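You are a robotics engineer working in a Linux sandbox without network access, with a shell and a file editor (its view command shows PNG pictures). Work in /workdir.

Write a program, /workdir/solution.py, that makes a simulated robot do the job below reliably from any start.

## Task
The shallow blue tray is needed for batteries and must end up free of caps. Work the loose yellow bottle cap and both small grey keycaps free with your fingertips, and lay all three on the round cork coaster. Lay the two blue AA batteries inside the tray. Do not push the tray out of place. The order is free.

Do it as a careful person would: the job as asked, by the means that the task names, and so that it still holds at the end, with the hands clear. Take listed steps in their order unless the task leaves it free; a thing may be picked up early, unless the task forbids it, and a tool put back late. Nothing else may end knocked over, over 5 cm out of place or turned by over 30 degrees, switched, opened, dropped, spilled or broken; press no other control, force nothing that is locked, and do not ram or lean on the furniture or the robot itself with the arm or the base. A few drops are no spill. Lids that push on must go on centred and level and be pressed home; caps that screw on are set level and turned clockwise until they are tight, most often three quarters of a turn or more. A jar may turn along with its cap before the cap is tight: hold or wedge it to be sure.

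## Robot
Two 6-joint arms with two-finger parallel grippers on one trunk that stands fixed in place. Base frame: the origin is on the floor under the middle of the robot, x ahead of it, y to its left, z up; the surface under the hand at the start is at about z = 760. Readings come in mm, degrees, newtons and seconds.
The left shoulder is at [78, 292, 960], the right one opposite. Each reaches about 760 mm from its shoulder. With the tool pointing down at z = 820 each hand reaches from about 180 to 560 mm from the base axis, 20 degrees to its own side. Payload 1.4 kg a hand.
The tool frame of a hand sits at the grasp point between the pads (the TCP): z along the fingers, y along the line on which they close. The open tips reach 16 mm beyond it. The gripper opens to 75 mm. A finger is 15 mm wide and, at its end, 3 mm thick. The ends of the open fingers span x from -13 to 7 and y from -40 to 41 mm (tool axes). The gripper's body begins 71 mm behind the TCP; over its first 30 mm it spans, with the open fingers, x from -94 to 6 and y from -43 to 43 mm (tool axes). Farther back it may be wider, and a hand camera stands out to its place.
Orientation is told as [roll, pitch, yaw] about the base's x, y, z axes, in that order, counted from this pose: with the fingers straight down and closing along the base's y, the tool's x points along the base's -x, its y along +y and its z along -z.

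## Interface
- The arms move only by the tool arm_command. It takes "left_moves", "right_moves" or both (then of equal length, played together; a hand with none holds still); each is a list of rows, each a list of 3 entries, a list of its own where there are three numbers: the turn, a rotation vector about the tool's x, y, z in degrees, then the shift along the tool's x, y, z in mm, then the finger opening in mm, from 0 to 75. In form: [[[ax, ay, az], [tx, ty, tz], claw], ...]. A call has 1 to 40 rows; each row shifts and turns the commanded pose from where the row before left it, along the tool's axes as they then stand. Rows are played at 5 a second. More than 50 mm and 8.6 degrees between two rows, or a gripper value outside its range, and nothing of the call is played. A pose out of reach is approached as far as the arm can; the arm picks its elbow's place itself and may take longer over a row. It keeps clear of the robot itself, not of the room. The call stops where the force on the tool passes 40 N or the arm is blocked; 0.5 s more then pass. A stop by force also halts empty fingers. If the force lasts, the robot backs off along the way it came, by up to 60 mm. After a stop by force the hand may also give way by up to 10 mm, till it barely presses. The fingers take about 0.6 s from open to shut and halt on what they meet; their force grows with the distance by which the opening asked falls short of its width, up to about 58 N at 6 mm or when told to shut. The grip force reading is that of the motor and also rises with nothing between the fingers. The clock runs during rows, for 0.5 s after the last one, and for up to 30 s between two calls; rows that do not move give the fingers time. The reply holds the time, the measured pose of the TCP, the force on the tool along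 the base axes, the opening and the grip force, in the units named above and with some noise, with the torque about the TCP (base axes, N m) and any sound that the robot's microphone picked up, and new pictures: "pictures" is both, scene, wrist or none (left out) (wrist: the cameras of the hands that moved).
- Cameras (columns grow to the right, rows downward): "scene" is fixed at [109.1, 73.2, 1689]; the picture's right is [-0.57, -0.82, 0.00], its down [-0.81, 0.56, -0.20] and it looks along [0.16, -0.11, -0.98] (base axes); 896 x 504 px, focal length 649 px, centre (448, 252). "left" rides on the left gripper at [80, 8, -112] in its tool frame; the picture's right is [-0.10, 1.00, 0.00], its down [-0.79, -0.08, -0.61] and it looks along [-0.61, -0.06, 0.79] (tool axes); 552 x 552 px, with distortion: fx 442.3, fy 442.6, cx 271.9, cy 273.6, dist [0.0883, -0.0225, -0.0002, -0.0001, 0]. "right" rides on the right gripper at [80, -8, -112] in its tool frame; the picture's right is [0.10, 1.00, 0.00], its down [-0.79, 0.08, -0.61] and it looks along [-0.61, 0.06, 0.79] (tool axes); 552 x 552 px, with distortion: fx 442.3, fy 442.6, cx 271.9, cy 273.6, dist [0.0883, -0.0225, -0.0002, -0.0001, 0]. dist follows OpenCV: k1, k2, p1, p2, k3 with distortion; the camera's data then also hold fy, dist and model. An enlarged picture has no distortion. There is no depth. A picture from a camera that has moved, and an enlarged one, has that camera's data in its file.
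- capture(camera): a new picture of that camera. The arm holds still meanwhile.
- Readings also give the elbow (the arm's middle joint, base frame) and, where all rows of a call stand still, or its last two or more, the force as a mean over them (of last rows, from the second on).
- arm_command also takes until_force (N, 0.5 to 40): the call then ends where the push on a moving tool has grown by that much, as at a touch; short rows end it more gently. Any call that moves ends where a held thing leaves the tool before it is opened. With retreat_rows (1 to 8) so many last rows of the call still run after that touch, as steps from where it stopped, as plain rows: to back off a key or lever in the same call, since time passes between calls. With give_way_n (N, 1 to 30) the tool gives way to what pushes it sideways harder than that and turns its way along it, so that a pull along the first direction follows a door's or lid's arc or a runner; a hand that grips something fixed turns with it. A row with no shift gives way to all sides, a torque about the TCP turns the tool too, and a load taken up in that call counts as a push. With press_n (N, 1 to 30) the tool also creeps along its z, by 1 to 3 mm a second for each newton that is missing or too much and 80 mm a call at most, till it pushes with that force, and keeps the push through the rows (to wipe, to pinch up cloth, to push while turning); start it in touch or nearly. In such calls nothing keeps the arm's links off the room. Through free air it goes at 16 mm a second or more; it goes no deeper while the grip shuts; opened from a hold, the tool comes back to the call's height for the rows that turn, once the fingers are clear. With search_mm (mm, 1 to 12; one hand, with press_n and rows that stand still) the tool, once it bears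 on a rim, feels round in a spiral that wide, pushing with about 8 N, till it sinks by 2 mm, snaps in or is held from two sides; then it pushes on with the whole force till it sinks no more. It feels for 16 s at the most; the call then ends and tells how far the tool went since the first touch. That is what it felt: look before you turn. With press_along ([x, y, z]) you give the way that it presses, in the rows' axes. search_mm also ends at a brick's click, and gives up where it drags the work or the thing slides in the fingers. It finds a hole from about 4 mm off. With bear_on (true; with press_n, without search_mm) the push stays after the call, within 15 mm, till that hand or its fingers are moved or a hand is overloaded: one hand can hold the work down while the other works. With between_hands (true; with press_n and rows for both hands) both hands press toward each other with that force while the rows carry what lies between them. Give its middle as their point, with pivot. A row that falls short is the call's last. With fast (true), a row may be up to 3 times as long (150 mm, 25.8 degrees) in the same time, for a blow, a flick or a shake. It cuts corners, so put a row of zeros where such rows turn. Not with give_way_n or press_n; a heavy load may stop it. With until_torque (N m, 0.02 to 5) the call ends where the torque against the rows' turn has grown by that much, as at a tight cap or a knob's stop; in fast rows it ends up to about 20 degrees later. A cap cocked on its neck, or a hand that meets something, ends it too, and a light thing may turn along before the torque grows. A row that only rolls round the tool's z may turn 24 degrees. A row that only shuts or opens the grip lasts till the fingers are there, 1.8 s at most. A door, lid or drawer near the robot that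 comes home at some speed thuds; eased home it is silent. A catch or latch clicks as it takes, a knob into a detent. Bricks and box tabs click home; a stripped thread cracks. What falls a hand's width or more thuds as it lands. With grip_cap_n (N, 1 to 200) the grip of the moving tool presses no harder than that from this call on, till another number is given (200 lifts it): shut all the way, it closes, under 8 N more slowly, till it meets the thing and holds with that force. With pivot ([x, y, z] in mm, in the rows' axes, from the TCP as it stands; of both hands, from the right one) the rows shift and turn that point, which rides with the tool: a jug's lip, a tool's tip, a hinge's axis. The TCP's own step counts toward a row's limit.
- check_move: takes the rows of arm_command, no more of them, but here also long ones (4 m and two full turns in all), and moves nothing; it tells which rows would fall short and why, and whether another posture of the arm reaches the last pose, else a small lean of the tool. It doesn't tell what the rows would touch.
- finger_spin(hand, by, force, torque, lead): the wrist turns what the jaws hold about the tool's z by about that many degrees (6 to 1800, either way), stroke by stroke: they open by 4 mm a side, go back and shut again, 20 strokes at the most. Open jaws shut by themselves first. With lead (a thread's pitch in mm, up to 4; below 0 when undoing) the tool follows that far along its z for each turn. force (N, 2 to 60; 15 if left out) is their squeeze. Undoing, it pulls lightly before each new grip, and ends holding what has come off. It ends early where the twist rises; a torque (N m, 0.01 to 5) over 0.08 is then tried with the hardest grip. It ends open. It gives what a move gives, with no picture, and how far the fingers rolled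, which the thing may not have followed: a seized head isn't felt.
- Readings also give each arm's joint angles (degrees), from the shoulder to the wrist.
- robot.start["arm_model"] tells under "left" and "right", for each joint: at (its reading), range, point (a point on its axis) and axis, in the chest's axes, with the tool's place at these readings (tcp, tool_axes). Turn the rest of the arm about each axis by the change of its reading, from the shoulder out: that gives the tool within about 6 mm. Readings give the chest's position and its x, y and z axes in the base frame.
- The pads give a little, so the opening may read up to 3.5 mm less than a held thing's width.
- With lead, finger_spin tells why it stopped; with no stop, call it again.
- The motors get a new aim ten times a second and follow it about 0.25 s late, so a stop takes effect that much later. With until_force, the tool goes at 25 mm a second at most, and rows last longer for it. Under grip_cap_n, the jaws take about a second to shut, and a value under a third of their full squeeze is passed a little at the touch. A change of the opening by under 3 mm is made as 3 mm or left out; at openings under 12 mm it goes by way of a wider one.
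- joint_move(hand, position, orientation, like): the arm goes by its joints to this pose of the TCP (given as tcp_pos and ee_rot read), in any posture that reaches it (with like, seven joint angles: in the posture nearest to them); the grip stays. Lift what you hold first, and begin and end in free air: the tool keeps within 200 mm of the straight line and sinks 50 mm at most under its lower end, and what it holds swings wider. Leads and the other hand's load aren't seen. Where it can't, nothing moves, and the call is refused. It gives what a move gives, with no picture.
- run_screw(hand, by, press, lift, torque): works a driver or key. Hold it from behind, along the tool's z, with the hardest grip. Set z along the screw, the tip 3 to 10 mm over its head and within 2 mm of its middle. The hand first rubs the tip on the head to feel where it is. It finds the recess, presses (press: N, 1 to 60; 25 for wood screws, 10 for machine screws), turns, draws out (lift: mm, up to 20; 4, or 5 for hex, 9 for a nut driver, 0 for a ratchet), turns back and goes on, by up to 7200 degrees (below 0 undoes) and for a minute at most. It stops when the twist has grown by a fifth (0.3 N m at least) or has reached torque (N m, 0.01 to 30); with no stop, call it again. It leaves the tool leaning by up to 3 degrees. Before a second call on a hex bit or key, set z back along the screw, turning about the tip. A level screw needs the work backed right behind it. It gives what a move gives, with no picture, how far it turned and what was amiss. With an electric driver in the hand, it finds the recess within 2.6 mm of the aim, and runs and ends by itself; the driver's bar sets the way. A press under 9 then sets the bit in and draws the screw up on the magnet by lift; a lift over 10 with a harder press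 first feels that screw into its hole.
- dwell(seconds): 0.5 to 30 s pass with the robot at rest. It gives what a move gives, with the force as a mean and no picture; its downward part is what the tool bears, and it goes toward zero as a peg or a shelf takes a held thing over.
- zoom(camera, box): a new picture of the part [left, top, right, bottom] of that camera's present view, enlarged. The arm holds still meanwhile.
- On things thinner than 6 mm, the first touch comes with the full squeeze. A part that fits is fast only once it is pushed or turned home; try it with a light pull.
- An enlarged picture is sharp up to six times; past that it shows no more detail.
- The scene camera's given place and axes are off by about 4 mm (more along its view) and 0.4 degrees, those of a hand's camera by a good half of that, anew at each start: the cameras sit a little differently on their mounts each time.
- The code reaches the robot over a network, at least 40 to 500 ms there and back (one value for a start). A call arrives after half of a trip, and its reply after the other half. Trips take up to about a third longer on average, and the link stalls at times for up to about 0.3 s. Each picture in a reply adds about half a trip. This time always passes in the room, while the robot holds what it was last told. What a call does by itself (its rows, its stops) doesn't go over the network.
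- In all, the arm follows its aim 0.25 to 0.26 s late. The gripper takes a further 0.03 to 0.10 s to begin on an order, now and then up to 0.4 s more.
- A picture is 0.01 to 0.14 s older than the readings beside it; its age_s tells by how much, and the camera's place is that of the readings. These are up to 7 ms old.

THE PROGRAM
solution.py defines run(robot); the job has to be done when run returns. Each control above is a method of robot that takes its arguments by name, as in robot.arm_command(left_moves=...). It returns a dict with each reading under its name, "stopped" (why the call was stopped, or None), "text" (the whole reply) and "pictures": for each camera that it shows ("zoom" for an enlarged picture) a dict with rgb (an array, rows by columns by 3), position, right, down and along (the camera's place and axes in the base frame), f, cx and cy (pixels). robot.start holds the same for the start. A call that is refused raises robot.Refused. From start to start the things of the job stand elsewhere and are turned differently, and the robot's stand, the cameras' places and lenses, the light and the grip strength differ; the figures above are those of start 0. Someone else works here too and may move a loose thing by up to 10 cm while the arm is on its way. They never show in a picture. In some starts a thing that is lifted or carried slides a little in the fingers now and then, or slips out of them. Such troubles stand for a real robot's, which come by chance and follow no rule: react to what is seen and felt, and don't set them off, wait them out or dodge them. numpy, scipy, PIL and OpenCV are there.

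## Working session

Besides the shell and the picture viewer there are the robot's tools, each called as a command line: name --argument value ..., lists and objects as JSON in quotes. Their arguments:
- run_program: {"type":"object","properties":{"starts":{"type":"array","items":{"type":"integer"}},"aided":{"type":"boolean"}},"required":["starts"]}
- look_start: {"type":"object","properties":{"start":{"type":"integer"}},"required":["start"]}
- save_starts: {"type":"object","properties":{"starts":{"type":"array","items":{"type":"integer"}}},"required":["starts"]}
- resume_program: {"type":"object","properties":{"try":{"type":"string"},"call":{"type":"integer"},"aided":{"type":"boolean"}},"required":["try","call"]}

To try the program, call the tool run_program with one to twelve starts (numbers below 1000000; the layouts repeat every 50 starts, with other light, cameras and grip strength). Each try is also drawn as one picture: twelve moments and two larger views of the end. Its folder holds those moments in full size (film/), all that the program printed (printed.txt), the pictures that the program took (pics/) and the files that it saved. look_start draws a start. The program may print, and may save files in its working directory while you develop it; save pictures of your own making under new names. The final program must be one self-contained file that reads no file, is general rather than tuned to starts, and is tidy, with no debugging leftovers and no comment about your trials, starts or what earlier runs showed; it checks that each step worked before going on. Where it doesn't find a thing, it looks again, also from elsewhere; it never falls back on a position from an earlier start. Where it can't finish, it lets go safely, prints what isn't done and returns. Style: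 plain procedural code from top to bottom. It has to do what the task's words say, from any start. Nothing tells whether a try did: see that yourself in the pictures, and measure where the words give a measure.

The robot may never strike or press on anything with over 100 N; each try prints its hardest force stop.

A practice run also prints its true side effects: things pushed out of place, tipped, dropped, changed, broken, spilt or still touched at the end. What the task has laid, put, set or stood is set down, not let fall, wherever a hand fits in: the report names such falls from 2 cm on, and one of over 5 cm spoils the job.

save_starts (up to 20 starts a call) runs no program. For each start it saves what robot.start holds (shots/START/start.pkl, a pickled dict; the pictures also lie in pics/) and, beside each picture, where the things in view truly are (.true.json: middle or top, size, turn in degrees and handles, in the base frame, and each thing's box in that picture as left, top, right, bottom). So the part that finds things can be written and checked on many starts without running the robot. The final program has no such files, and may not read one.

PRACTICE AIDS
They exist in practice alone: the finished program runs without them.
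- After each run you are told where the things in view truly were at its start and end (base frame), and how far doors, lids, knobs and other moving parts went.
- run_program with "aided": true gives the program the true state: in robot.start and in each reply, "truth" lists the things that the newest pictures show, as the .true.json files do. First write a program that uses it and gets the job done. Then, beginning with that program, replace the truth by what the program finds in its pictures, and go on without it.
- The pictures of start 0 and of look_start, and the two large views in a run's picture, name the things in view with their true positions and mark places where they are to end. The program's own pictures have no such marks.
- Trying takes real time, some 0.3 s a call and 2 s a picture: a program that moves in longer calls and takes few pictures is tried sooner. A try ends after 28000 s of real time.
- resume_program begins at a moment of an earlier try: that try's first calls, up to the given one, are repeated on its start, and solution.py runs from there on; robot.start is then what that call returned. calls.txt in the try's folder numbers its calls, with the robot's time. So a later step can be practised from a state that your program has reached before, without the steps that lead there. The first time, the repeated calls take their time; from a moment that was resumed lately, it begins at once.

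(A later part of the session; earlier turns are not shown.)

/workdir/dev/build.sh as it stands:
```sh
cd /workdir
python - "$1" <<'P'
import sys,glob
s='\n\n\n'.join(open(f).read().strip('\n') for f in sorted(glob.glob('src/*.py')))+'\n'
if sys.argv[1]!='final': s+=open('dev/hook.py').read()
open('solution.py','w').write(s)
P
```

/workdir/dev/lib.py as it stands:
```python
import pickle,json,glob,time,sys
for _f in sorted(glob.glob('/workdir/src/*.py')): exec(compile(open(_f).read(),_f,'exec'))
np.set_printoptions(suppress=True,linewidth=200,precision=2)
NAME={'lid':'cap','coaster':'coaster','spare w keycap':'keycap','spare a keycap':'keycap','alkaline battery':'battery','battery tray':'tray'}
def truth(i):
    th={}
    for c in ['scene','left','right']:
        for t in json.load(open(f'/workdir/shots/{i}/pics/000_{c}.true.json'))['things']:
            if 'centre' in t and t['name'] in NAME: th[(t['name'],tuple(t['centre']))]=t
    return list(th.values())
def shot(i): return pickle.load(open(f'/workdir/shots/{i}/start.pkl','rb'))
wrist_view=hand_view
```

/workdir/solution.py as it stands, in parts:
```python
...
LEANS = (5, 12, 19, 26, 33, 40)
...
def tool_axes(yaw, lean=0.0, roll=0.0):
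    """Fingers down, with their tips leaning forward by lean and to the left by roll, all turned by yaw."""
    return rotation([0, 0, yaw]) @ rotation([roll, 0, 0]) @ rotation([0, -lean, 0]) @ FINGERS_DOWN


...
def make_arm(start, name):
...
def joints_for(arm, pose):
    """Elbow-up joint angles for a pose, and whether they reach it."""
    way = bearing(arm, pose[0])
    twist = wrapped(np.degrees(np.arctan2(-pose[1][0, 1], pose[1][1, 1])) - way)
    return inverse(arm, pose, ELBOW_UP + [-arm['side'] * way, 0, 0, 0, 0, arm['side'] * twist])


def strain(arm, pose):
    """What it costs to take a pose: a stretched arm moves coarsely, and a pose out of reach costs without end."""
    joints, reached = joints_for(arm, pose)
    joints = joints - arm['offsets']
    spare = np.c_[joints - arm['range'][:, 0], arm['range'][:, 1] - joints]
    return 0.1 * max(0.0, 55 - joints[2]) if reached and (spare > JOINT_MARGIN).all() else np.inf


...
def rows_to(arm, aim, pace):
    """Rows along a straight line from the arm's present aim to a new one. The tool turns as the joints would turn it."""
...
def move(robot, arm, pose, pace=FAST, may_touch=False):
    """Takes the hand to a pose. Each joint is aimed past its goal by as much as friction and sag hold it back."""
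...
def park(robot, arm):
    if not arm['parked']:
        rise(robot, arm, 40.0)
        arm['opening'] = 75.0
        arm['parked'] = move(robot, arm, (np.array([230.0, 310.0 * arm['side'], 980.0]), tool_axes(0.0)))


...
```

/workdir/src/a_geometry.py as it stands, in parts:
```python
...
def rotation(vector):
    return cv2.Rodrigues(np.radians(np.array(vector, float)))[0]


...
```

run_program --starts '[19,20,21,22,23,24,25,26,27,28]' --aided true

```text
start 19: the program ran to its end; ended at 260 s after 155 calls; force stops 0; side effects: none; picture: runs/016_start19/film.png
truly, at the start (base frame, mm): lid middle [400.0, -25.0, 770.0], turned 180.0 degrees; coaster middle [405.0, 225.0, 763.0], turned -84.0 degrees; spare w keycap middle [415.0, 28.0, 768.0], turned 180.0 degrees; spare a keycap middle [385.0, 28.0, 768.0], turned 180.0 degrees; alkaline battery middle [279.0, -128.0, 767.0], turned -142.0 degrees; battery tray top [400.0, 0.0, 763.0], turned 180.0 degrees; alkaline battery middle [420.0, -183.0, 767.0], turned 88.0 degrees; battery tray middle [400.0, 0.0, 767.0], turned 180.0 degrees; teal memory stick middle [514.0, -110.0, 764.0], turned -108.0 degrees; orange memory stick middle [522.0, -73.0, 764.0], turned -76.0 degrees; light strip remote middle [540.0, -205.0, 765.0], turned 180.0 degrees; remote power key middle [557.0, -176.0, 771.0], slid to -0.0 (shut 0.0, open 2.0); mobile phone middle [565.0, 37.0, 764.0], turned -156.0 degrees; wireless charging pad middle [672.0, -150.0, 764.0], turned 180.0 degrees; sponge middle [700.0, 5.0, 776.0]
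truly, at the end (base frame, mm): lid middle [395.0, 203.0, 772.0], turned -102.0 degrees; coaster middle [405.0, 225.0, 763.0], turned -84.0 degrees; spare w keycap middle [392.0, 245.0, 770.0], turned -172.0 degrees; spare a keycap middle [427.0, 225.0, 770.0], turned 170.0 degrees; alkaline battery middle [402.0, 24.0, 771.0], turned -180.0 degrees; battery tray top [400.0, 0.0, 763.0], turned 180.0 degrees; alkaline battery middle [399.0, -19.0, 771.0], turned -180.0 degrees; remote dim key middle [532.0, -238.0, 771.0], slid to -0.0 (shut 0.0, open 2.0); light strip remote middle [540.0, -205.0, 765.0], turned 180.0 degrees; remote colour key middle [545.0, -207.0, 771.0], slid to -0.0 (shut 0.0, open 2.0); teal memory stick middle [514.0, -110.0, 764.0], turned -108.0 degrees; remote power key middle [557.0, -176.0, 771.0], slid to -0.0 (shut 0.0, open 2.0); battery tray middle [400.0, 0.0, 767.0], turned 180.0 degrees; orange memory stick middle [522.0, -73.0, 764.0], turned -76.0 degrees
truly, parts that move: remote power key slides from 0 (shut) to 2 (open) mm: -0 at the start, -0 to -0 on the way, -0 at the end; remote dim key slides from 0 (shut) to 2 (open) mm: -0 at the start, -0 to -0 on the way, -0 at the end; remote colour key slides from 0 (shut) to 2 (open) mm: -0 at the start, -0 to -0 on the way, -0 at the end
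Done.

start 20: the program ran to its end; ended at 301 s after 179 calls; force stops 0; side effects: none; picture: runs/016_start20/film.png
truly, at the start (base frame, mm): lid middle [400.0, -25.0, 770.0], turned 180.0 degrees; coaster middle [363.0, 226.0, 763.0], turned -78.0 degrees; spare w keycap middle [415.0, 28.0, 768.0], turned 180.0 degrees; spare a keycap middle [385.0, 28.0, 768.0], turned 180.0 degrees; alkaline battery middle [300.0, -76.0, 767.0], turned 66.0 degrees; battery tray top [400.0, 0.0, 763.0], turned 180.0 degrees; alkaline battery middle [221.0, -71.0, 767.0], turned -82.0 degrees; battery tray middle [400.0, 0.0, 767.0], turned 180.0 degrees; teal memory stick middle [514.0, -110.0, 764.0], turned -108.0 degrees; orange memory stick middle [522.0, -73.0, 764.0], turned -76.0 degrees; remote colour key middle [545.0, -207.0, 771.0], slid to -0.0 (shut 0.0, open 2.0); light strip remote middle [540.0, -205.0, 765.0], turned 180.0 degrees; remote power key middle [557.0, -176.0, 771.0], slid to -0.0 (shut 0.0, open 2.0); mobile phone middle [565.0, 37.0, 764.0], turned -156.0 degrees; wireless charging pad middle [672.0, -150.0, 764.0], turned 180.0 degrees; microfibre cloth middle [643.0, 345.0, 763.0], its own corners [[749.0, 480.0, 763.0], [511.0, 451.0, 763.0], [536.0, 210.0, 764.0], [779.0, 238.0, 764.0]], 100% lying open
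truly, at the end (base frame, mm): lid middle [378.0, 201.0, 772.0], turned -103.0 degrees; coaster middle [363.0, 226.0, 763.0], turned -78.0 degrees; spare w keycap middle [376.0, 247.0, 770.0], turned 165.0 degrees; spare a keycap middle [339.0, 225.0, 770.0], turned 167.0 degrees; alkaline battery middle [402.0, -24.0, 771.0], turned 1.0 degrees; battery tray top [400.0, 1.0, 763.0], turned 180.0 degrees; alkaline battery middle [401.0, 16.0, 771.0], turned 180.0 degrees; remote dim key middle [532.0, -238.0, 771.0], slid to -0.0 (shut 0.0, open 2.0); remote colour key middle [545.0, -207.0, 771.0], slid to -0.0 (shut 0.0, open 2.0); light strip remote middle [540.0, -205.0, 765.0], turned 180.0 degrees; remote power key middle [557.0, -176.0, 771.0], slid to -0.0 (shut 0.0, open 2.0); teal memory stick middle [514.0, -110.0, 764.0], turned -108.0 degrees; battery tray middle [400.0, 1.0, 767.0], turned 180.0 degrees; orange memory stick middle [522.0, -73.0, 764.0], turned -76.0 degrees
truly, parts that move: remote colour key slides from 0 (shut) to 2 (open) mm: -0 at the start, -0 to -0 on the way, -0 at the end; remote power key slides from 0 (shut) to 2 (open) mm: -0 at the start, -0 to -0 on the way, -0 at the end; remote dim key slides from 0 (shut) to 2 (open) mm: -0 at the start, -0 to -0 on the way, -0 at the end
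Done.

start 21: the program ran to its end; ended at 287 s after 154 calls; force stops 0; side effects: none; picture: runs/016_start21/film.png
truly, at the start (base frame, mm): lid middle [450.0, 25.0, 770.0], turned 180.0 degrees; coaster middle [466.0, 252.0, 763.0], turned -87.0 degrees; spare w keycap middle [465.0, 78.0, 768.0], turned 180.0 degrees; spare a keycap middle [435.0, 78.0, 768.0], turned 180.0 degrees; alkaline battery middle [374.0, -119.0, 767.0], turned -59.0 degrees; battery tray top [450.0, 50.0, 763.0], turned 180.0 degrees; alkaline battery middle [482.0, -121.0, 767.0], turned 73.0 degrees; battery tray middle [450.0, 50.0, 767.0], turned 180.0 degrees; remote dim key middle [582.0, -188.0, 771.0], slid to -0.0 (shut 0.0, open 2.0); teal memory stick middle [564.0, -60.0, 764.0], turned -108.0 degrees; light strip remote middle [590.0, -155.0, 765.0], turned 180.0 degrees; remote colour key middle [595.0, -157.0, 771.0], slid to -0.0 (shut 0.0, open 2.0); remote power key middle [607.0, -127.0, 771.0], slid to -0.0 (shut 0.0, open 2.0); orange memory stick middle [572.0, -23.0, 764.0], turned -76.0 degrees; mobile phone middle [615.0, 87.0, 764.0], turned -156.0 degrees; wireless charging pad middle [722.0, -100.0, 764.0], turned 180.0 degrees
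truly, at the end (base frame, mm): lid middle [453.0, 231.0, 772.0], turned -96.0 degrees; coaster middle [466.0, 252.0, 763.0], turned -87.0 degrees; spare w keycap middle [453.0, 271.0, 770.0], turned 175.0 degrees; spare a keycap middle [490.0, 251.0, 770.0], turned 174.0 degrees; alkaline battery middle [451.0, 29.0, 771.0], turned 0.0 degrees; battery tray top [450.0, 50.0, 763.0], turned 180.0 degrees; alkaline battery middle [457.0, 70.0, 771.0], turned -1.0 degrees; battery tray middle [450.0, 50.0, 767.0], turned 180.0 degrees; remote dim key middle [582.0, -188.0, 771.0], slid to -0.0 (shut 0.0, open 2.0); light strip remote middle [590.0, -155.0, 765.0], turned 180.0 degrees
truly, parts that move: remote dim key slides from 0 (shut) to 2 (open) mm: -0 at the start, -0 to -0 on the way, -0 at the end; remote colour key slides from 0 (shut) to 2 (open) mm: -0 at the start, -0 to -0 on the way, -0 at the end; remote power key slides from 0 (shut) to 2 (open) mm: -0 at the start, -0 to -0 on the way, -0 at the end
Done.

start 22: the program ran to its end; ended at 399 s after 224 calls; force stops 0; side effects: none; picture: runs/016_start22/film.png
truly, at the start (base frame, mm): lid middle [450.0, 25.0, 770.0], turned 180.0 degrees; coaster middle [363.0, 294.0, 763.0], turned 129.0 degrees; spare w keycap middle [465.0, 78.0, 768.0], turned 180.0 degrees; spare a keycap middle [435.0, 78.0, 768.0], turned 180.0 degrees; alkaline battery middle [478.0, -152.0, 767.0], turned -38.0 degrees; battery tray top [450.0, 50.0, 763.0], turned 180.0 degrees; alkaline battery middle [267.0, -67.0, 767.0], turned -142.0 degrees; battery tray middle [450.0, 50.0, 767.0], turned 180.0 degrees; teal memory stick middle [564.0, -60.0, 764.0], turned -108.0 degrees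; remote dim key middle [582.0, -188.0, 771.0], slid to -0.0 (shut 0.0, open 2.0); light strip remote middle [590.0, -155.0, 765.0], turned 180.0 degrees; remote colour key middle [595.0, -157.0, 771.0], slid to -0.0 (shut 0.0, open 2.0); orange memory stick middle [572.0, -23.0, 764.0], turned -76.0 degrees; remote power key middle [607.0, -127.0, 771.0], slid to -0.0 (shut 0.0, open 2.0); mobile phone middle [615.0, 87.0, 764.0], turned -156.0 degrees
truly, at the end (base frame, mm): lid middle [372.0, 273.0, 772.0], turned -92.0 degrees; coaster middle [363.0, 294.0, 763.0], turned 129.0 degrees; spare w keycap middle [376.0, 313.0, 770.0], turned 179.0 degrees; spare a keycap middle [339.0, 294.0, 770.0], turned 165.0 degrees; alkaline battery middle [455.0, 26.0, 771.0], turned 0.0 degrees; battery tray top [450.0, 50.0, 763.0], turned 180.0 degrees; alkaline battery middle [452.0, 72.0, 771.0], turned -30.0 degrees; battery tray middle [450.0, 50.0, 767.0], turned 180.0 degrees; remote dim key middle [582.0, -188.0, 771.0], slid to -0.0 (shut 0.0, open 2.0)
truly, parts that move: remote dim key slides from 0 (shut) to 2 (open) mm: -0 at the start, -0 to -0 on the way, -0 at the end; remote colour key slides from 0 (shut) to 2 (open) mm: -0 at the start, -0 to -0 on the way, -0 at the end; remote power key slides from 0 (shut) to 2 (open) mm: -0 at the start, -0 to -0 on the way, -0 at the end
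Done.

start 23: the program ran to its end; ended at 315 s after 175 calls; force stops 0; side effects: none; picture: runs/016_start23/film.png
truly, at the start (base frame, mm): lid middle [500.0, -75.0, 770.0], turned 180.0 degrees; coaster middle [355.0, 93.0, 763.0], turned -7.0 degrees; spare w keycap middle [515.0, -22.0, 768.0], turned 180.0 degrees; spare a keycap middle [485.0, -22.0, 768.0], turned 180.0 degrees; alkaline battery middle [545.0, -184.0, 767.0], turned -147.0 degrees; battery tray top [500.0, -50.0, 763.0], turned 180.0 degrees; alkaline battery middle [437.0, -191.0, 767.0], turned 135.0 degrees; battery tray middle [500.0, -50.0, 767.0], turned 180.0 degrees; teal memory stick middle [614.0, -160.0, 764.0], turned -108.0 degrees; orange memory stick middle [622.0, -123.0, 764.0], turned -76.0 degrees; remote dim key middle [632.0, -288.0, 771.0], slid to -0.0 (shut 0.0, open 2.0); light strip remote middle [640.0, -255.0, 765.0], turned 180.0 degrees; remote colour key middle [645.0, -257.0, 771.0], slid to -0.0 (shut 0.0, open 2.0); remote power key middle [657.0, -227.0, 771.0], slid to -0.0 (shut 0.0, open 2.0); mobile phone middle [665.0, -13.0, 764.0], turned -156.0 degrees
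truly, at the end (base frame, mm): lid middle [366.0, 77.0, 772.0], turned -145.0 degrees; coaster middle [355.0, 93.0, 763.0], turned -7.0 degrees; spare w keycap middle [367.0, 115.0, 770.0], turned 101.0 degrees; spare a keycap middle [332.0, 94.0, 770.0], turned 144.0 degrees; alkaline battery middle [502.0, -71.0, 771.0], turned 180.0 degrees; battery tray top [500.0, -50.0, 763.0], turned 180.0 degrees; alkaline battery middle [500.0, -25.0, 771.0], turned 180.0 degrees; battery tray middle [500.0, -50.0, 767.0], turned 180.0 degrees
truly, parts that move: remote dim key slides from 0 (shut) to 2 (open) mm: -0 at the start, -0 to -0 on the way, -0 at the end; remote colour key slides from 0 (shut) to 2 (open) mm: -0 at the start, -0 to -0 on the way, -0 at the end; remote power key slides from 0 (shut) to 2 (open) mm: -0 at the start, -0 to -0 on the way, -0 at the end
Done.

start 24: the program ran to its end; ended at 307 s after 164 calls; force stops 0; side effects: none; picture: runs/016_start24/film.png
truly, at the start (base frame, mm): lid middle [400.0, 25.0, 770.0], turned 180.0 degrees; coaster middle [346.0, 291.0, 763.0], turned -80.0 degrees; spare w keycap middle [415.0, 78.0, 768.0], turned 180.0 degrees; spare a keycap middle [385.0, 78.0, 768.0], turned 180.0 degrees; alkaline battery middle [409.0, -139.0, 767.0], turned 84.0 degrees; battery tray top [400.0, 50.0, 763.0], turned 180.0 degrees; alkaline battery middle [315.0, -160.0, 767.0], turned 155.0 degrees; battery tray middle [400.0, 50.0, 767.0], turned 180.0 degrees; mobile phone middle [565.0, 87.0, 764.0], turned -156.0 degrees; teal memory stick middle [514.0, -60.0, 764.0], turned -108.0 degrees; orange memory stick middle [522.0, -23.0, 764.0], turned -76.0 degrees; remote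 dim key middle [532.0, -188.0, 771.0], slid to -0.0 (shut 0.0, open 2.0); light strip remote middle [540.0, -155.0, 765.0], turned 180.0 degrees; remote colour key middle [545.0, -157.0, 771.0], slid to -0.0 (shut 0.0, open 2.0); remote power key middle [557.0, -126.0, 771.0], slid to -0.0 (shut 0.0, open 2.0)
truly, at the end (base frame, mm): lid middle [357.0, 273.0, 772.0], turned -91.0 degrees; coaster middle [346.0, 291.0, 763.0], turned -80.0 degrees; spare w keycap middle [358.0, 312.0, 770.0], turned 180.0 degrees; spare a keycap middle [331.0, 312.0, 770.0], turned -166.0 degrees; alkaline battery middle [403.0, 25.0, 771.0], turned 0.0 degrees; battery tray top [400.0, 50.0, 763.0], turned 180.0 degrees; alkaline battery middle [400.0, 74.0, 771.0], turned 180.0 degrees; battery tray middle [400.0, 50.0, 767.0], turned 180.0 degrees; remote dim key middle [532.0, -188.0, 771.0], slid to -0.0 (shut 0.0, open 2.0); remote colour key middle [545.0, -157.0, 771.0], slid to -0.0 (shut 0.0, open 2.0); light strip remote middle [540.0, -155.0, 765.0], turned 180.0 degrees; spare drive middle [559.0, -443.0, 763.0], turned 22.0 degrees; teal memory stick middle [514.0, -60.0, 764.0], turned -108.0 degrees
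truly, parts that move: remote dim key slides from 0 (shut) to 2 (open) mm: -0 at the start, -0 to -0 on the way, -0 at the end; remote colour key slides from 0 (shut) to 2 (open) mm: -0 at the start, -0 to -0 on the way, -0 at the end; remote power key slides from 0 (shut) to 2 (open) mm: -0 at the start, -0 to -0 on the way, -0 at the end
Done.

start 25: the program ran to its end; ended at 264 s after 161 calls; force stops 0; side effects: none; picture: runs/016_start25/film.png
truly, at the start (base frame, mm): lid middle [450.0, -75.0, 770.0], turned 180.0 degrees; coaster middle [323.0, 122.0, 763.0], turned 99.0 degrees; spare w keycap middle [465.0, -22.0, 768.0], turned 180.0 degrees; spare a keycap middle [435.0, -22.0, 768.0], turned 180.0 degrees; alkaline battery middle [461.0, -195.0, 767.0], turned -51.0 degrees; battery tray top [450.0, -50.0, 763.0], turned 180.0 degrees; alkaline battery middle [384.0, -259.0, 767.0], turned -5.0 degrees; battery tray middle [450.0, -50.0, 767.0], turned 180.0 degrees; teal memory stick middle [564.0, -160.0, 764.0], turned -108.0 degrees; remote dim key middle [582.0, -288.0, 771.0], slid to -0.0 (shut 0.0, open 2.0); light strip remote middle [590.0, -255.0, 765.0], turned 180.0 degrees; orange memory stick middle [572.0, -123.0, 764.0], turned -76.0 degrees; remote colour key middle [595.0, -257.0, 771.0], slid to -0.0 (shut 0.0, open 2.0); remote power key middle [607.0, -227.0, 771.0], slid to -0.0 (shut 0.0, open 2.0); mobile phone middle [615.0, -13.0, 764.0], turned -156.0 degrees; wireless charging pad middle [722.0, -200.0, 764.0], turned 180.0 degrees
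truly, at the end (base frame, mm): lid middle [335.0, 102.0, 772.0], turned -144.0 degrees; coaster middle [323.0, 122.0, 763.0], turned 99.0 degrees; spare w keycap middle [335.0, 142.0, 770.0], turned 115.0 degrees; spare a keycap middle [300.0, 122.0, 770.0], turned 144.0 degrees; alkaline battery middle [452.0, -23.0, 771.0], turned 0.0 degrees; battery tray top [450.0, -50.0, 763.0], turned 180.0 degrees; alkaline battery middle [451.0, -74.0, 771.0], turned 0.0 degrees; battery tray middle [450.0, -50.0, 767.0], turned 180.0 degrees; remote dim key middle [582.0, -288.0, 771.0], slid to -0.0 (shut 0.0, open 2.0); light strip remote middle [590.0, -255.0, 765.0], turned 180.0 degrees; remote colour key middle [595.0, -257.0, 771.0], slid to -0.0 (shut 0.0, open 2.0); teal memory stick middle [564.0, -160.0, 764.0], turned -108.0 degrees; remote power key middle [607.0, -227.0, 771.0], slid to -0.0 (shut 0.0, open 2.0); orange memory stick middle [572.0, -123.0, 764.0], turned -76.0 degrees
truly, parts that move: remote dim key slides from 0 (shut) to 2 (open) mm: -0 at the start, -0 to -0 on the way, -0 at the end; remote colour key slides from 0 (shut) to 2 (open) mm: -0 at the start, -0 to -0 on the way, -0 at the end; remote power key slides from 0 (shut) to 2 (open) mm: -0 at the start, -0 to -0 on the way, -0 at the end
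Done.

start 26: the program ran to its end; ended at 282 s after 155 calls; force stops 0; side effects: none; picture: runs/016_start26/film.png
truly, at the start (base frame, mm): lid middle [400.0, 25.0, 770.0], turned 180.0 degrees; coaster middle [407.0, 190.0, 763.0], turned 81.0 degrees; spare w keycap middle [415.0, 78.0, 768.0], turned 180.0 degrees; spare a keycap middle [385.0, 78.0, 768.0], turned 180.0 degrees; alkaline battery middle [419.0, -91.0, 767.0], turned 169.0 degrees; battery tray top [400.0, 50.0, 763.0], turned 180.0 degrees; alkaline battery middle [375.0, -205.0, 767.0], turned 39.0 degrees; remote dim key middle [532.0, -188.0, 771.0], slid to -0.0 (shut 0.0, open 2.0); battery tray middle [400.0, 50.0, 767.0], turned 180.0 degrees; teal memory stick middle [514.0, -60.0, 764.0], turned -108.0 degrees; remote colour key middle [545.0, -157.0, 771.0], slid to -0.0 (shut 0.0, open 2.0); light strip remote middle [540.0, -155.0, 765.0], turned 180.0 degrees; remote power key middle [557.0, -126.0, 771.0], slid to -0.0 (shut 0.0, open 2.0); orange memory stick middle [522.0, -23.0, 764.0], turned -76.0 degrees; mobile phone middle [565.0, 87.0, 764.0], turned -156.0 degrees; wireless charging pad middle [672.0, -100.0, 764.0], turned 180.0 degrees
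truly, at the end (base frame, mm): lid middle [395.0, 171.0, 772.0], turned -106.0 degrees; coaster middle [407.0, 190.0, 763.0], turned 81.0 degrees; spare w keycap middle [397.0, 210.0, 770.0], turned 116.0 degrees; spare a keycap middle [430.0, 189.0, 770.0], turned 163.0 degrees; alkaline battery middle [399.0, 28.0, 771.0], turned 180.0 degrees; battery tray top [400.0, 48.0, 763.0], turned 180.0 degrees; alkaline battery middle [404.0, 74.0, 771.0], turned 2.0 degrees; battery tray middle [400.0, 48.0, 767.0], turned 180.0 degrees; remote dim key middle [532.0, -188.0, 771.0], slid to -0.0 (shut 0.0, open 2.0); remote colour key middle [545.0, -157.0, 771.0], slid to -0.0 (shut 0.0, open 2.0); light strip remote middle [540.0, -155.0, 765.0], turned 180.0 degrees; spare drive middle [559.0, -443.0, 763.0], turned 22.0 degrees; remote power key middle [557.0, -126.0, 771.0], slid to -0.0 (shut 0.0, open 2.0); teal memory stick middle [514.0, -60.0, 764.0], turned -108.0 degrees; mobile phone middle [565.0, 87.0, 764.0], turned -156.0 degrees
truly, parts that move: remote dim key slides from 0 (shut) to 2 (open) mm: -0 at the start, -0 to -0 on the way, -0 at the end; remote colour key slides from 0 (shut) to 2 (open) mm: -0 at the start, -0 to -0 on the way, -0 at the end; remote power key slides from 0 (shut) to 2 (open) mm: -0 at the start, -0 to -0 on the way, -0 at the end
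Done.

start 27: the program ran to its end; ended at 331 s after 167 calls; force stops 0; side effects: none; picture: runs/016_start27/film.png
truly, at the start (base frame, mm): lid middle [450.0, -75.0, 770.0], turned 180.0 degrees; coaster middle [391.0, 118.0, 763.0], turned -48.0 degrees; spare w keycap middle [465.0, -22.0, 768.0], turned 180.0 degrees; spare a keycap middle [435.0, -22.0, 768.0], turned 180.0 degrees; alkaline battery middle [487.0, -251.0, 767.0], turned -58.0 degrees; battery tray top [450.0, -50.0, 763.0], turned 180.0 degrees; alkaline battery middle [457.0, -187.0, 767.0], turned -137.0 degrees; battery tray middle [450.0, -50.0, 767.0], turned 180.0 degrees; teal memory stick middle [564.0, -160.0, 764.0], turned -108.0 degrees; orange memory stick middle [572.0, -123.0, 764.0], turned -76.0 degrees; light strip remote middle [590.0, -255.0, 765.0], turned 180.0 degrees; remote colour key middle [595.0, -257.0, 771.0], slid to -0.0 (shut 0.0, open 2.0); remote power key middle [607.0, -227.0, 771.0], slid to -0.0 (shut 0.0, open 2.0); mobile phone middle [615.0, -13.0, 764.0], turned -156.0 degrees
truly, at the end (base frame, mm): lid middle [398.0, 101.0, 772.0], turned -118.0 degrees; coaster middle [391.0, 118.0, 763.0], turned -48.0 degrees; spare w keycap middle [367.0, 119.0, 770.0], turned 150.0 degrees; spare a keycap middle [399.0, 137.0, 770.0], turned -169.0 degrees; alkaline battery middle [456.0, -25.0, 771.0], turned 0.0 degrees; battery tray top [450.0, -50.0, 763.0], turned 180.0 degrees; alkaline battery middle [452.0, -75.0, 771.0], turned 180.0 degrees; battery tray middle [450.0, -50.0, 767.0], turned 180.0 degrees; remote dim key middle [582.0, -288.0, 771.0], slid to -0.0 (shut 0.0, open 2.0); light strip remote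 middle [590.0, -255.0, 765.0], turned 180.0 degrees; remote colour key middle [595.0, -257.0, 771.0], slid to -0.0 (shut 0.0, open 2.0); teal memory stick middle [564.0, -160.0, 764.0], turned -108.0 degrees; remote power key middle [607.0, -227.0, 771.0], slid to -0.0 (shut 0.0, open 2.0); orange memory stick middle [572.0, -123.0, 764.0], turned -76.0 degrees
truly, parts that move: remote colour key slides from 0 (shut) to 2 (open) mm: -0 at the start, -0 to -0 on the way, -0 at the end; remote power key slides from 0 (shut) to 2 (open) mm: -0 at the start, -0 to -0 on the way, -0 at the end; remote dim key slides from 0 (shut) to 2 (open) mm: -0 at the start, -0 to -0 on the way, -0 at the end
Done.

start 28: the program ran to its end; ended at 286 s after 173 calls; force stops 0; side effects: none; picture: runs/016_start28/film.png
truly, at the start (base frame, mm): lid middle [450.0, -25.0, 770.0], turned 180.0 degrees; coaster middle [324.0, 104.0, 763.0], turned 12.0 degrees; spare w keycap middle [465.0, 28.0, 768.0], turned 180.0 degrees; spare a keycap middle [435.0, 28.0, 768.0], turned 180.0 degrees; alkaline battery middle [485.0, -185.0, 767.0], turned -153.0 degrees; battery tray top [450.0, 0.0, 763.0], turned 180.0 degrees; alkaline battery middle [287.0, -100.0, 767.0], turned 124.0 degrees; remote dim key middle [582.0, -238.0, 771.0], slid to -0.0 (shut 0.0, open 2.0); light strip remote middle [590.0, -205.0, 765.0], turned 180.0 degrees; remote colour key middle [595.0, -207.0, 771.0], slid to -0.0 (shut 0.0, open 2.0); teal memory stick middle [564.0, -110.0, 764.0], turned -108.0 degrees; battery tray middle [450.0, 0.0, 767.0], turned 180.0 degrees; remote power key middle [607.0, -177.0, 771.0], slid to -0.0 (shut 0.0, open 2.0); orange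 memory stick middle [572.0, -73.0, 764.0], turned -76.0 degrees; mobile phone middle [615.0, 37.0, 764.0], turned -156.0 degrees; wireless charging pad middle [722.0, -150.0, 764.0], turned 180.0 degrees
truly, at the end (base frame, mm): lid middle [332.0, 88.0, 772.0], turned -133.0 degrees; coaster middle [324.0, 104.0, 763.0], turned 12.0 degrees; spare w keycap middle [336.0, 125.0, 770.0], turned 176.0 degrees; spare a keycap middle [313.0, 125.0, 770.0], turned 128.0 degrees; alkaline battery middle [448.0, -28.0, 771.0], turned -180.0 degrees; battery tray top [450.0, 0.0, 763.0], turned 180.0 degrees; alkaline battery middle [447.0, 24.0, 771.0], turned -180.0 degrees; remote dim key middle [582.0, -238.0, 771.0], slid to -0.0 (shut 0.0, open 2.0); light strip remote middle [590.0, -205.0, 765.0], turned 180.0 degrees; remote colour key middle [595.0, -207.0, 771.0], slid to -0.0 (shut 0.0, open 2.0); battery tray middle [450.0, 0.0, 767.0], turned 180.0 degrees; teal memory stick middle [564.0, -110.0, 764.0], turned -108.0 degrees; remote power key middle [607.0, -177.0, 771.0], slid to -0.0 (shut 0.0, open 2.0)
truly, parts that move: remote dim key slides from 0 (shut) to 2 (open) mm: -0 at the start, -0 to -0 on the way, -0 at the end; remote colour key slides from 0 (shut) to 2 (open) mm: -0 at the start, -0 to -0 on the way, -0 at the end; remote power key slides from 0 (shut) to 2 (open) mm: -0 at the start, -0 to -0 on the way, -0 at the end
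Done.
```

```bash
cd /workdir && python dev/sm.py '016*'
```

```text
016:19 V30 | capl5 g31.0/9.2 r31.0/12.5 i | keyl5 g14.8/8.2 r14.8/11.5 i | keyl19 g14.6/8.8 r14.6/11.8 i | batr5 g13.7/-0.8 r13.7/7.5 i | batr5 g13.9/-0.9 r13.9/8.3 i i
016:20 V39 | capl5 g30.9/12.0 r30.9/16.0 i | keyl5 g15.5/7.4 r15.5/9.2 i | keyl12 X@20 i | keyl5 g15.5/8.2 r15.5/12.7 i | batr5 g13.6/1.0 r13.6/8.7 i | batr5 STOP@33(None t hand out of reach, approached as far as the arm) X@33 i | batr12 STOP@34(None hand out of reach, approached as far as the arm c) g13.8/0.9 r13.8/5.5 i i 
    w k: @0[415,28,768] @19[387,-4,768] @27[376,247,770]
016:21 V29 | capl5 g30.8/9.6 r30.8/12.8 i | keyl5 g15.2/8.3 r15.2/12.1 i | keyl12 g14.8/8.8 r14.8/12.1 i | batr19 g13.7/-1.2 r13.7/6.2 i | batr26 g13.7/-1.2 r13.7/8.4 i i
016:22 V52 | capl5 g31.2/9.8 r31.2/13.2 i | keyl19 g15.6/8.6 r15.6/11.4 i | keyl12 g14.8/8.7 r14.8/11.2 i | batr12 g13.7/-1.7 r13.7/9.1 i | batr26 X@27 | batr26 STOP@28(None  hand out of reach, approached as far as the arm) STOP@29(None  hand out of reach, approached as far as the arm) STOP@29(None  hand out of reach, approached as far as the arm) STOP@29(None  hand out of reach, approached as far as the arm) X@29 i | batr33 X@31 | batr33 STOP@32(None  hand out of reach, approached as far as the arm) STOP@32(None  hand out of reach, approached as far as the arm) STOP@33(None  hand out of reach, approached as far as the arm) STOP@33(None  hand out of reach, approached as far as the arm) STOP@33(None  hand out of reach, approached as far as the arm) X@33 i | batr40 X@35 i | batr40 STOP@37(None  hand out of reach, approached as far as the arm) STOP@37(None  hand out of reach, approached as far as the arm) STOP@38(None  hand out of reach, approached as far as the arm) STOP@38(None  hand out of reach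, approached as far as the arm) STOP@38(None  hand out of reach, approached as far as the arm) X@38 i | batr19 X@40 | batr19 STOP@42(None ht hand out of reach, approached as far as the ar) X@42 i | batr26 X@44 | batr26 STOP@45(None  hand out of reach, approached as far as the arm) STOP@46(None  hand out of reach, approached as far as the arm) STOP@46(None  hand out of reach, approached as far as the arm) STOP@46(None  hand out of reach, approached as far as the arm) X@46 i | batr5 g13.8/-0.4 r13.8/11.1 i i
016:23 V37 | capl33 X@11 i | capl33 g31.0/10.3 r31.0/12.9 i i | keyl26 g15.5/6.9 r15.5/10.2 i | keyl33 g15.5/7.3 r15.2/10.0 i | batr19 X@26 | batr12 g13.5/-3.3 r13.5/9.5 i | batr19 X@32 | batr19 g13.8/-1.8 r13.8/5.7 i i
016:24 V32 | capl5 X@10 i | capl5 g30.8/9.5 r30.8/12.3 i | keyl5 g16.4/5.9 r16.4/10.0 i | keyl19 g15.2/8.3 r15.2/10.6 i | batr5 g13.7/-0.8 r13.7/9.6 i | batr12 g13.7/-0.6 r13.7/10.3 i i
016:25 V31 | capl19 g31.1/9.9 r31.1/13.5 i | keyl12 g15.3/7.7 r15.3/10.9 i | keyl19 g15.9/6.5 r15.9/8.7 i | batr5 g13.8/-0.3 r13.8/6.4 i | batr5 X@26 | batr5 g13.8/-0.2 r13.8/11.2 i i
016:26 V28 | capl5 g31.1/10.9 r31.1/12.4 i | keyl5 g15.4/7.7 r15.4/9.8 i | keyl19 g16.6/6.4 r16.6/10.3 i | batr5 g13.7/-0.7 r13.7/7.1 i | batr12 g13.7/-1.2 r13.7/11.7 i i tray@18[0, -2, 0]
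016:27 V36 | capl26 g31.1/10.2 r31.1/13.4 i | keyl19 g16.1/6.4 r16.1/10.1 i | keyl19 X@17 i | keyl26 g16.4/5.1 r16.4/9.7 i | batr5 X@25 | batr5 g13.6/-2.6 r13.6/9.9 i i | batr5 g13.6/-0.7 r13.6/11.3 i i 
    a k: @0[435,-22,768] @17[446,-73,768] @24[399,137,770]
016:28 V38 | capl19 g30.7/6.8 r30.7/9.5 i | keyl12 g15.5/6.9 r15.5/10.0 i | keyl19 g16.4/5.0 r16.4/9.3 i | batr12 g13.6/-1.3 i r13.6/6.4 i | batr12 g13.6/0.9 r13.6/7.3 i i Lbat
```

```bash
cd /workdir && grep -E "take bat|!!" runs/016_start22/dev.txt | cut -c1-330 | uniq | head -14; grep -A12 "take battery" runs/016_start20/dev.txt | tail -38 | head -22| cut -c1-330
```

```text
> take battery right yaw -37 lean 12 open 26.4 merit 5.6
> take battery right yaw 38 lean 26 open 26.4 merit 5.2
   !! None  hand out of reach, approached as far as the arm can: row 3 (row 3: the arm would meet the robot's body; short by 4.0 mm and 0.0 degrees) | right joints allow a turn about the tool's z of: [110.0, -70.0] | chest position: [-0.0, 0.1, 959.9] | chest axes: [[1.0, 0.0, 0.0], [0.0, 1.0, 0.0], [0.0, 0.0, 1.0]]
   !! None  hand out of reach, approached as far as the arm can: row 1 (row 1: the arm would meet the robot's body; short by 5.0 mm and 0.0 degrees) | right joints allow a turn about the tool's z of: [110.0, -70.0] | chest position: [-0.0, 0.1, 959.9] | chest axes: [[1.0, 0.0, 0.0], [0.0, 1.0, 0.0], [0.0, 0.0, 1.0]]
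   !! None  hand out of reach, approached as far as the arm can: row 1 (row 1: the arm would meet the robot's body; short by 7.0 mm and 0.0 degrees) | right joints allow a turn about the tool's z of: [110.0, -70.0] | chest position: [-0.0, 0.1, 959.9] | chest axes: [[1.0, 0.0, 0.0], [0.0, 1.0, 0.0], [0.0, 0.0, 1.0]]
> take battery right yaw 38 lean 33 open 26.4 merit 5.0
> take battery right yaw 39 lean 33 open 26.4 merit 5.0
   !! None  hand out of reach, approached as far as the arm can: row 4 (row 4: the arm would meet the robot's body; short by 5.0 mm and 0.0 degrees) | right joints allow a turn about the tool's z of: [110.0, -70.0] | chest position: [-0.0, 0.1, 959.9] | chest axes: [[1.0, 0.0, 0.0], [0.0, 1.0, 0.0], [0.0, 0.0, 1.0]]
   !! None  hand out of reach, approached as far as the arm can: row 1 (row 1: the arm would meet the robot's body; short by 8.0 mm and 0.0 degrees) | right joints allow a turn about the tool's z of: [110.0, -70.0] | chest position: [-0.0, 0.1, 959.9] | chest axes: [[1.0, 0.0, 0.0], [0.0, 1.0, 0.0], [0.0, 0.0, 1.0]]
   !! None  hand out of reach, approached as far as the arm can: row 1 (row 1: the arm would meet the robot's body; short by 7.0 mm and 0.0 degrees) | right joints allow a turn about the tool's z of: [110.0, -70.0] | chest position: [-0.0, 0.1, 959.9] | chest axes: [[1.0, 0.0, 0.0], [0.0, 1.0, 0.0], [0.0, 0.0, 1.0]]
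   !! None  hand out of reach, approached as far as the arm can: row 1 (row 1: the arm would meet the robot's body; short by 8.0 mm and 0.0 degrees) | right joints allow a turn about the tool's z of: [110.0, -70.0] | chest position: [-0.0, 0.1, 959.9] | chest axes: [[1.0, 0.0, 0.0], [0.0, 1.0, 0.0], [0.0, 0.0, 1.0]]
   !! None  hand out of reach, approached as far as the arm can: row 1 (row 1: the arm would meet the robot's body; short by 7.0 mm and 0.0 degrees) | right joints allow a turn about the tool's z of: [110.0, -70.0] | chest position: [-0.0, 0.1, 959.9] | chest axes: [[1.0, 0.0, 0.0], [0.0, 1.0, 0.0], [0.0, 0.0, 1.0]]
> take battery right yaw 38 lean 40 open 26.4 merit 4.8
   !! None  hand out of reach, approached as far as the arm can: row 1 (row 1: the arm would meet the robot's body; short by 5.0 mm and 0.0 degrees) | right joints allow a turn about the tool's z of: [110.0, -70.0] | chest position: [-0.0, 0.1, 959.9] | chest axes: [[1.0, 0.0, 0.0], [0.0, 1.0, 0.0], [0.0, 0.0, 1.0]]
 V28 r - tra[386,-2,-1] bat[287,-79,65]* coa[348,232,0] bat[208,-71,-84]* cap[363,208,0] key[325,233,-14] key[362,253,-16]
  114 t194 move r [287.2 -77.9 817.9] err [-1.4 -1.1 -0.8] F [-0.3, -0.7, 1.5] w 26.2
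  115 t195 move r [287.2 -77.9 800.4] err [-1.2 -0.8 -1.1] F [-0.3, -0.2, 2.6] w 26.2
 V29 r - tra[386,-2,-1] bat[286,-79,65]* coa[348,232,0] bat[207,-71,-84]* cap[363,208,0] key[325,233,-14] key[362,253,-16]
  117 t197 move r [286.5 -77.9 797.4] err [-0.6 -1.3 -1.9] F [-0.8, -1.7, 1.9] w 26.2
  118 t198 move r [286.5 -77.9 793.4] err [ 0.6 -0.  -0.1] F [0.1, -0.3, 2.1] w 26.2
  119 t199 move r [286.5 -77.9 787.4] err [ 0.3 -0.1  0. ] F [0.2, -0.2, 2.4] w 26.2
  120 t200 move r [286.5 -77.9 783.4] err [1.3 0.8 0.1] F [-2.9, -3.4, 1.4] w 26.2
  121 t201 move r [286.5 -77.9 780.4] err [ 0.4 -0.1 -0.2] F [0.3, 0.1, 1.8] w 26.2
  122 t202 move r [286.5 -77.9 777.4] err [-0.9 -0.4  0.3] F [-0.1, -1.4, 2.1] w 26.2
--
> take battery right yaw 96 lean 5 open 26.4 merit 5.8
  137 t235 move r [207.3 -69.7 835.4] err [2.7 1.  1.3] F [2.7, 3.0, 1.3] w 26.2
 V32 r - tra[390,0,-1] coa[348,232,0] bat[207,-74,-84]* cap[363,208,0] key[325,233,-14] key[362,253,-16] bat[390,-24,-2]
  139 t238 move r [207.2 -72.8 817.9] err [ 0.2 -1.7 -1.3] F [-0.1, -1.5, 1.9] w 26.2
  140 t239 move r [207.2 -72.8 800.4] err [0.5 1.5 1.1] F [1.8, 1.2, 0.6] w 26.2
 V33 r - tra[390,0,-1] coa[348,232,0] bat[207,-74,-84]* cap[363,208,0] key[325,233,-14] key[362,253,-16] bat[390,-24,-2]
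  142 t241 move r [207.1 -73.3 797.4] err [ 0.4 -1.5  0.2] F [-0.2, 0.2, 1.3] w 26.2
  143 t242 move r [207.1 -73.3 793.4] err [0.6 0.6 1.9] F [-0.9, -0.8, 1.5] w 26.2
   !! None t hand out of reach, approached as far as the arm can: row 1 (row 1: the arm would meet the robot's body; short by 6.0 mm and 0.0 degrees) | right joints allow a turn about the tool's z of: [160.0, 0.0] | chest position: [-0.1, -0.0, 959.9] | chest axes: [[1.0, 0.0, 0.0], [0.0, 1.0, 0.0], [0.0, 0.0, 1.0]]
  144 t243 move r [207.1 -73.3 787.4] err [0.2 0.3 7.3] F [0.4, 0.4, 2.5] w 26.2
  145 t244 move r [207.4 -73.  811.5] err [-0.9 -2.6 -3.2] F [0.2, 0.0, -3.3] w 26.2
```

```bash
cd /workdir && cat > dev/x3.py <<'E'


def run(robot):
    import pickle
    arms=[make_arm(robot.start,n) for n in('left','right')];park(robot,arms[0]);arm=arms[1];L=[]
    move(robot,arm,(np.array([330,-200,900.]),tool_axes(0,10)))
    rng=np.random.default_rng(0)
    while len(L)<500:
        P=np.array([rng.uniform(130,330),rng.uniform(-420,150),rng.choice([776.,776,830,900])]);a=(rng.uniform(-180,180),rng.choice(LEANS),rng.choice([0,0,-15,15]));pose=(P,tool_axes(*a))
        if strain(arm,pose)==np.inf: continue
        q=joints_for(arm,pose)[0];rows=rows_to(arm,q,60)
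        r=robot.check_move(right_moves=rows);L.append((P,a,q,len(rows),r['text'],{k:v for k,v in r.items() if k not in('text','pictures','truth')}))
    pickle.dump((arm,L),open('x.pkl','wb'))
E
bash dev/build.sh final; cat dev/x3.py >> solution.py
```

```text
(no output)
```

run_program --starts '[22]' --aided true

```text
start 22: the program ran to its end; ended at 47 s after 502 calls; force stops 0; side effects: none; picture: runs/017_start22/film.png
truly, at the start (base frame, mm): lid middle [450.0, 25.0, 770.0], turned 180.0 degrees; coaster middle [363.0, 294.0, 763.0], turned 129.0 degrees; spare w keycap middle [465.0, 78.0, 768.0], turned 180.0 degrees; spare a keycap middle [435.0, 78.0, 768.0], turned 180.0 degrees; alkaline battery middle [478.0, -152.0, 767.0], turned -38.0 degrees; battery tray top [450.0, 50.0, 763.0], turned 180.0 degrees; alkaline battery middle [267.0, -67.0, 767.0], turned -142.0 degrees; battery tray middle [450.0, 50.0, 767.0], turned 180.0 degrees; teal memory stick middle [564.0, -60.0, 764.0], turned -108.0 degrees; remote dim key middle [582.0, -188.0, 771.0], slid to -0.0 (shut 0.0, open 2.0); light strip remote middle [590.0, -155.0, 765.0], turned 180.0 degrees; remote colour key middle [595.0, -157.0, 771.0], slid to -0.0 (shut 0.0, open 2.0); orange memory stick middle [572.0, -23.0, 764.0], turned -76.0 degrees; remote power key middle [607.0, -127.0, 771.0], slid to -0.0 (shut 0.0, open 2.0); mobile phone middle [615.0, 87.0, 764.0], turned -156.0 degrees
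truly, at the end (base frame, mm): lid middle [450.0, 25.0, 770.0], turned 180.0 degrees; coaster middle [363.0, 294.0, 763.0], turned 129.0 degrees; spare w keycap middle [465.0, 78.0, 768.0], turned 180.0 degrees; spare a keycap middle [435.0, 78.0, 768.0], turned 180.0 degrees; alkaline battery middle [478.0, -152.0, 767.0], turned -38.0 degrees; battery tray top [450.0, 50.0, 763.0], turned 180.0 degrees; alkaline battery middle [267.0, -67.0, 767.0], turned -142.0 degrees; remote dim key middle [582.0, -188.0, 771.0], slid to -0.0 (shut 0.0, open 2.0); light strip remote middle [590.0, -155.0, 765.0], turned 180.0 degrees; remote colour key middle [595.0, -157.0, 771.0], slid to -0.0 (shut 0.0, open 2.0); teal memory stick middle [564.0, -60.0, 764.0], turned -108.0 degrees; battery tray middle [450.0, 50.0, 767.0], turned 180.0 degrees; remote power key middle [607.0, -127.0, 771.0], slid to -0.0 (shut 0.0, open 2.0); orange memory stick middle [572.0, -23.0, 764.0], turned -76.0 degrees; spare drive middle [609.0, -443.0, 763.0], turned 22.0 degrees; mobile phone middle [615.0, 87.0, 764.0], turned -156.0 degrees
truly, parts that move: remote dim key slides from 0 (shut) to 2 (open) mm: -0 at the start, -0 to -0 on the way, -0 at the end; remote colour key slides from 0 (shut) to 2 (open) mm: -0 at the start, -0 to -0 on the way, -0 at the end; remote power key slides from 0 (shut) to 2 (open) mm: -0 at the start, -0 to -0 on the way, -0 at the end
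```

```bash
cd /workdir && bash dev/build.sh dev; python - <<'E'
import pickle,re,collections
arm,L=pickle.load(open('runs/017_start22/x.pkl','rb'))
C=collections.Counter(re.sub(r'[-\d\., \[\]]+',' ',l[4])[:200] for l in L)
for k,v in C.most_common(6): print(v,k)
print([l[4:] for l in L if 'body' in l[4]][0]);print(L[0][4:])
E
```

```text
327 every row is in reach
90 right hand would fall short: row (row : the arm would meet the robot's body; short by mm and degrees; no clear posture reaches the last pose from here)
82 right hand would fall short: row (row : the arm would meet the robot's body; short by mm and degrees; no clear posture reaches the last pose from here; it does with the tool turned by degrees about th
1 right hand would fall short: row (row : the arm would meet the robot's body; short by mm and degrees; another posture of the arm reaches the last pose)
("right hand would fall short: row 4, 5 (row 4: the arm would meet the robot's body; short by 6.0 mm and 0.0 degrees; no clear posture reaches the last pose from here)", {'stopped': None, 'right hand would fall short': "row 4, 5 (row 4: the arm would meet the robot's body; short by 6.0 mm and 0.0 degrees; no clear posture reaches the last pose from here)"})
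('every row is in reach', {'stopped': None, 'every row is in reach': ''})
```

```bash
cd /workdir && export OMP_NUM_THREADS=1 && cat > dev/u9.py <<'E'
exec(open('dev/lib.py').read())
from scipy.optimize import minimize
arm,L=pickle.load(open('runs/017_start22/x.pkl','rb'))
bad=np.array(['body' in l[4] for l in L]);P=np.array([l[0] for l in L]);A=np.array([tool_axes(*l[1]) for l in L]);Q=np.array([l[2] for l in L])
print(arm['points'],arm['tcp'])
def pts(q):
    turn, shift, points = np.eye(3), arm['chest'], []
    for axis, point, angle in zip(arm['axes'], arm['points'], q - arm['zero']):
        points.append(turn @ point + shift);step = rotation(axis * angle);shift = shift + turn @ (point - step @ point);turn = turn @ step
    return np.array(points)
J=np.array([pts(q) for q in Q]);print(np.mean([(J[k]-P[k])@A[k] for k in range(len(L))],0)[3:],np.std([(J[k]-P[k])@A[k] for k in range(len(L))],0)[3:])
def best(v):
    o=np.argsort(v);b=bad[o];e=np.cumsum(~b)+(b.sum()-np.cumsum(b));k=e.argmin();return int(e[k]),round(v[o][k],1),'max bad',round(v[bad].max(),1),'min good',round(v[~bad].min(),1)
for j in range(2,6): print(j,'x',best(J[:,j,0]),'r',best(np.hypot(*J[:,j,:2].T)))
for j in range(6): print('q',j,best(Q[:,j]),best(-Q[:,j]))
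R=[]
for z in range(-320,0,30):
  for x in(-90,-45,0,40,80):
    W=P+A@np.array([x,0,z]);R+=[(best(W[:,0]),'x',x,z),(best(np.hypot(*W[:,:2].T)),'r',x,z)]
for r in sorted(R)[:4]:print(r)
im=np.full((650,900,3),255,np.uint8)
for k in range(len(L)):
    c=(0,0,255) if bad[k] else (0,160,0)
    cv2.circle(im,(int(J[k,3,0]+80),int(200-J[k,3,1])),3,c,-1);cv2.circle(im,(int(J[k,3,0]+530),int(1350-J[k,3,2])),3,c,-1)
cv2.drawMarker(im,(80,200),(0,0,0));cv2.drawMarker(im,(530,390),(0,0,0));cv2.imwrite('dev/v.png',im)
E
python dev/u9.py
```

```text
[[  60.  -300.   -40.9]
 [  77.1 -289.6    0. ]
 [ 139.2 -251.9  253.8]
 [ 354.6 -120.9  246.2]
 [ 388.6 -100.3  172.4]
 [ 354.9 -120.5  136.9]] [ 311.  -119.7    5.9]
[[ -59.08    0.86 -236.13]
 [ -63.35   -1.3  -166.32]
 [ -43.96    0.06 -130.98]] [[13.97 12.28  4.68]
 [16.08 30.31  0.  ]
 [ 0.    0.    0.  ]]
2 x (162, np.float64(-37.8), 'max bad', np.float64(158.5), 'min good', np.float64(-99.1)) r (154, np.float64(195.1), 'max bad', np.float64(448.2), 'min good', np.float64(157.8))
3 x (123, np.float64(216.7), 'max bad', np.float64(273.3), 'min good', np.float64(68.1)) r (142, np.float64(228.3), 'max bad', np.float64(508.3), 'min good', np.float64(68.1))
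4 x (115, np.float64(251.4), 'max bad', np.float64(299.8), 'min good', np.float64(69.9)) r (133, np.float64(257.9), 'max bad', np.float64(522.6), 'min good', np.float64(96.8))
5 x (107, np.float64(213.2), 'max bad', np.float64(290.8), 'min good', np.float64(86.3)) r (134, np.float64(250.5), 'max bad', np.float64(485.6), 'min good', np.float64(95.8))
q 0 (171, np.float64(-44.0), 'max bad', np.float64(89.3), 'min good', np.float64(-58.1)) (144, np.float64(-67.2), 'max bad', np.float64(57.3), 'min good', np.float64(-88.5))
q 1 (163, np.float64(-25.9), 'max bad', np.float64(62.5), 'min good', np.float64(-44.5)) (173, np.float64(-62.5), 'max bad', np.float64(74.0), 'min good', np.float64(-64.2))
q 2 (174, np.float64(53.2), 'max bad', np.float64(162.8), 'min good', np.float64(53.2)) (139, np.float64(-151.8), 'max bad', np.float64(-57.4), 'min good', np.float64(-162.7))
q 3 (168, np.float64(-2.1), 'max bad', np.float64(72.5), 'min good', np.float64(-16.4)) (174, np.float64(-73.8), 'max bad', np.float64(27.3), 'min good', np.float64(-73.8))
q 4 (174, np.float64(48.2), 'max bad', np.float64(131.5), 'min good', np.float64(48.2)) (169, np.float64(-115.9), 'max bad', np.float64(-52.2), 'min good', np.float64(-130.7))
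q 5 (173, np.float64(-107.6), 'max bad', np.float64(107.1), 'min good', np.float64(-107.6)) (170, np.float64(-105.9), 'max bad', np.float64(107.6), 'min good', np.float64(-105.9))
((100, np.float64(222.6), 'max bad', np.float64(327.2), 'min good', np.float64(108.1)), 'x', -45, -50)
((101, np.float64(232.6), 'max bad', np.float64(314.0), 'min good', np.float64(109.9)), 'x', -45, -80)
((103, np.float64(220.2), 'max bad', np.float64(340.3), 'min good', np.float64(106.0)), 'x', -45, -20)
((103, np.float64(221.9), 'max bad', np.float64(300.9), 'min good', np.float64(97.1)), 'x', -45, -110)
```

```bash
cd /workdir && export OMP_NUM_THREADS=1 && cat >> dev/u9.py <<'E'
print('---')
for z in(776,830,900): s=P[:,2]==z;print(z,s.sum(),bad[s].sum())
s=P[:,2]==776
im=np.full((620,1200,3),255,np.uint8)
for n,W in enumerate([P,P+A@np.array([-45,0,-50]),P+A@np.array([-60,0,-230]),J[:,2]]):
  for k in np.where(s)[0]:
    c=(0,0,255) if bad[k] else (0,160,0)
    cv2.circle(im,(int(W[k,0]+n*280+(100 if n==3 else 0)),int(170-W[k,1])),3,c,-1)
  cv2.drawMarker(im,(n*280+200+(100 if n==3 else 0),170),(0,0,0))
cv2.imwrite('dev/v.png',im)
E
python dev/u9.py | sed -n '/---/,$p'
```

```text
---
776 217 104
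830 129 53
900 154 16
```

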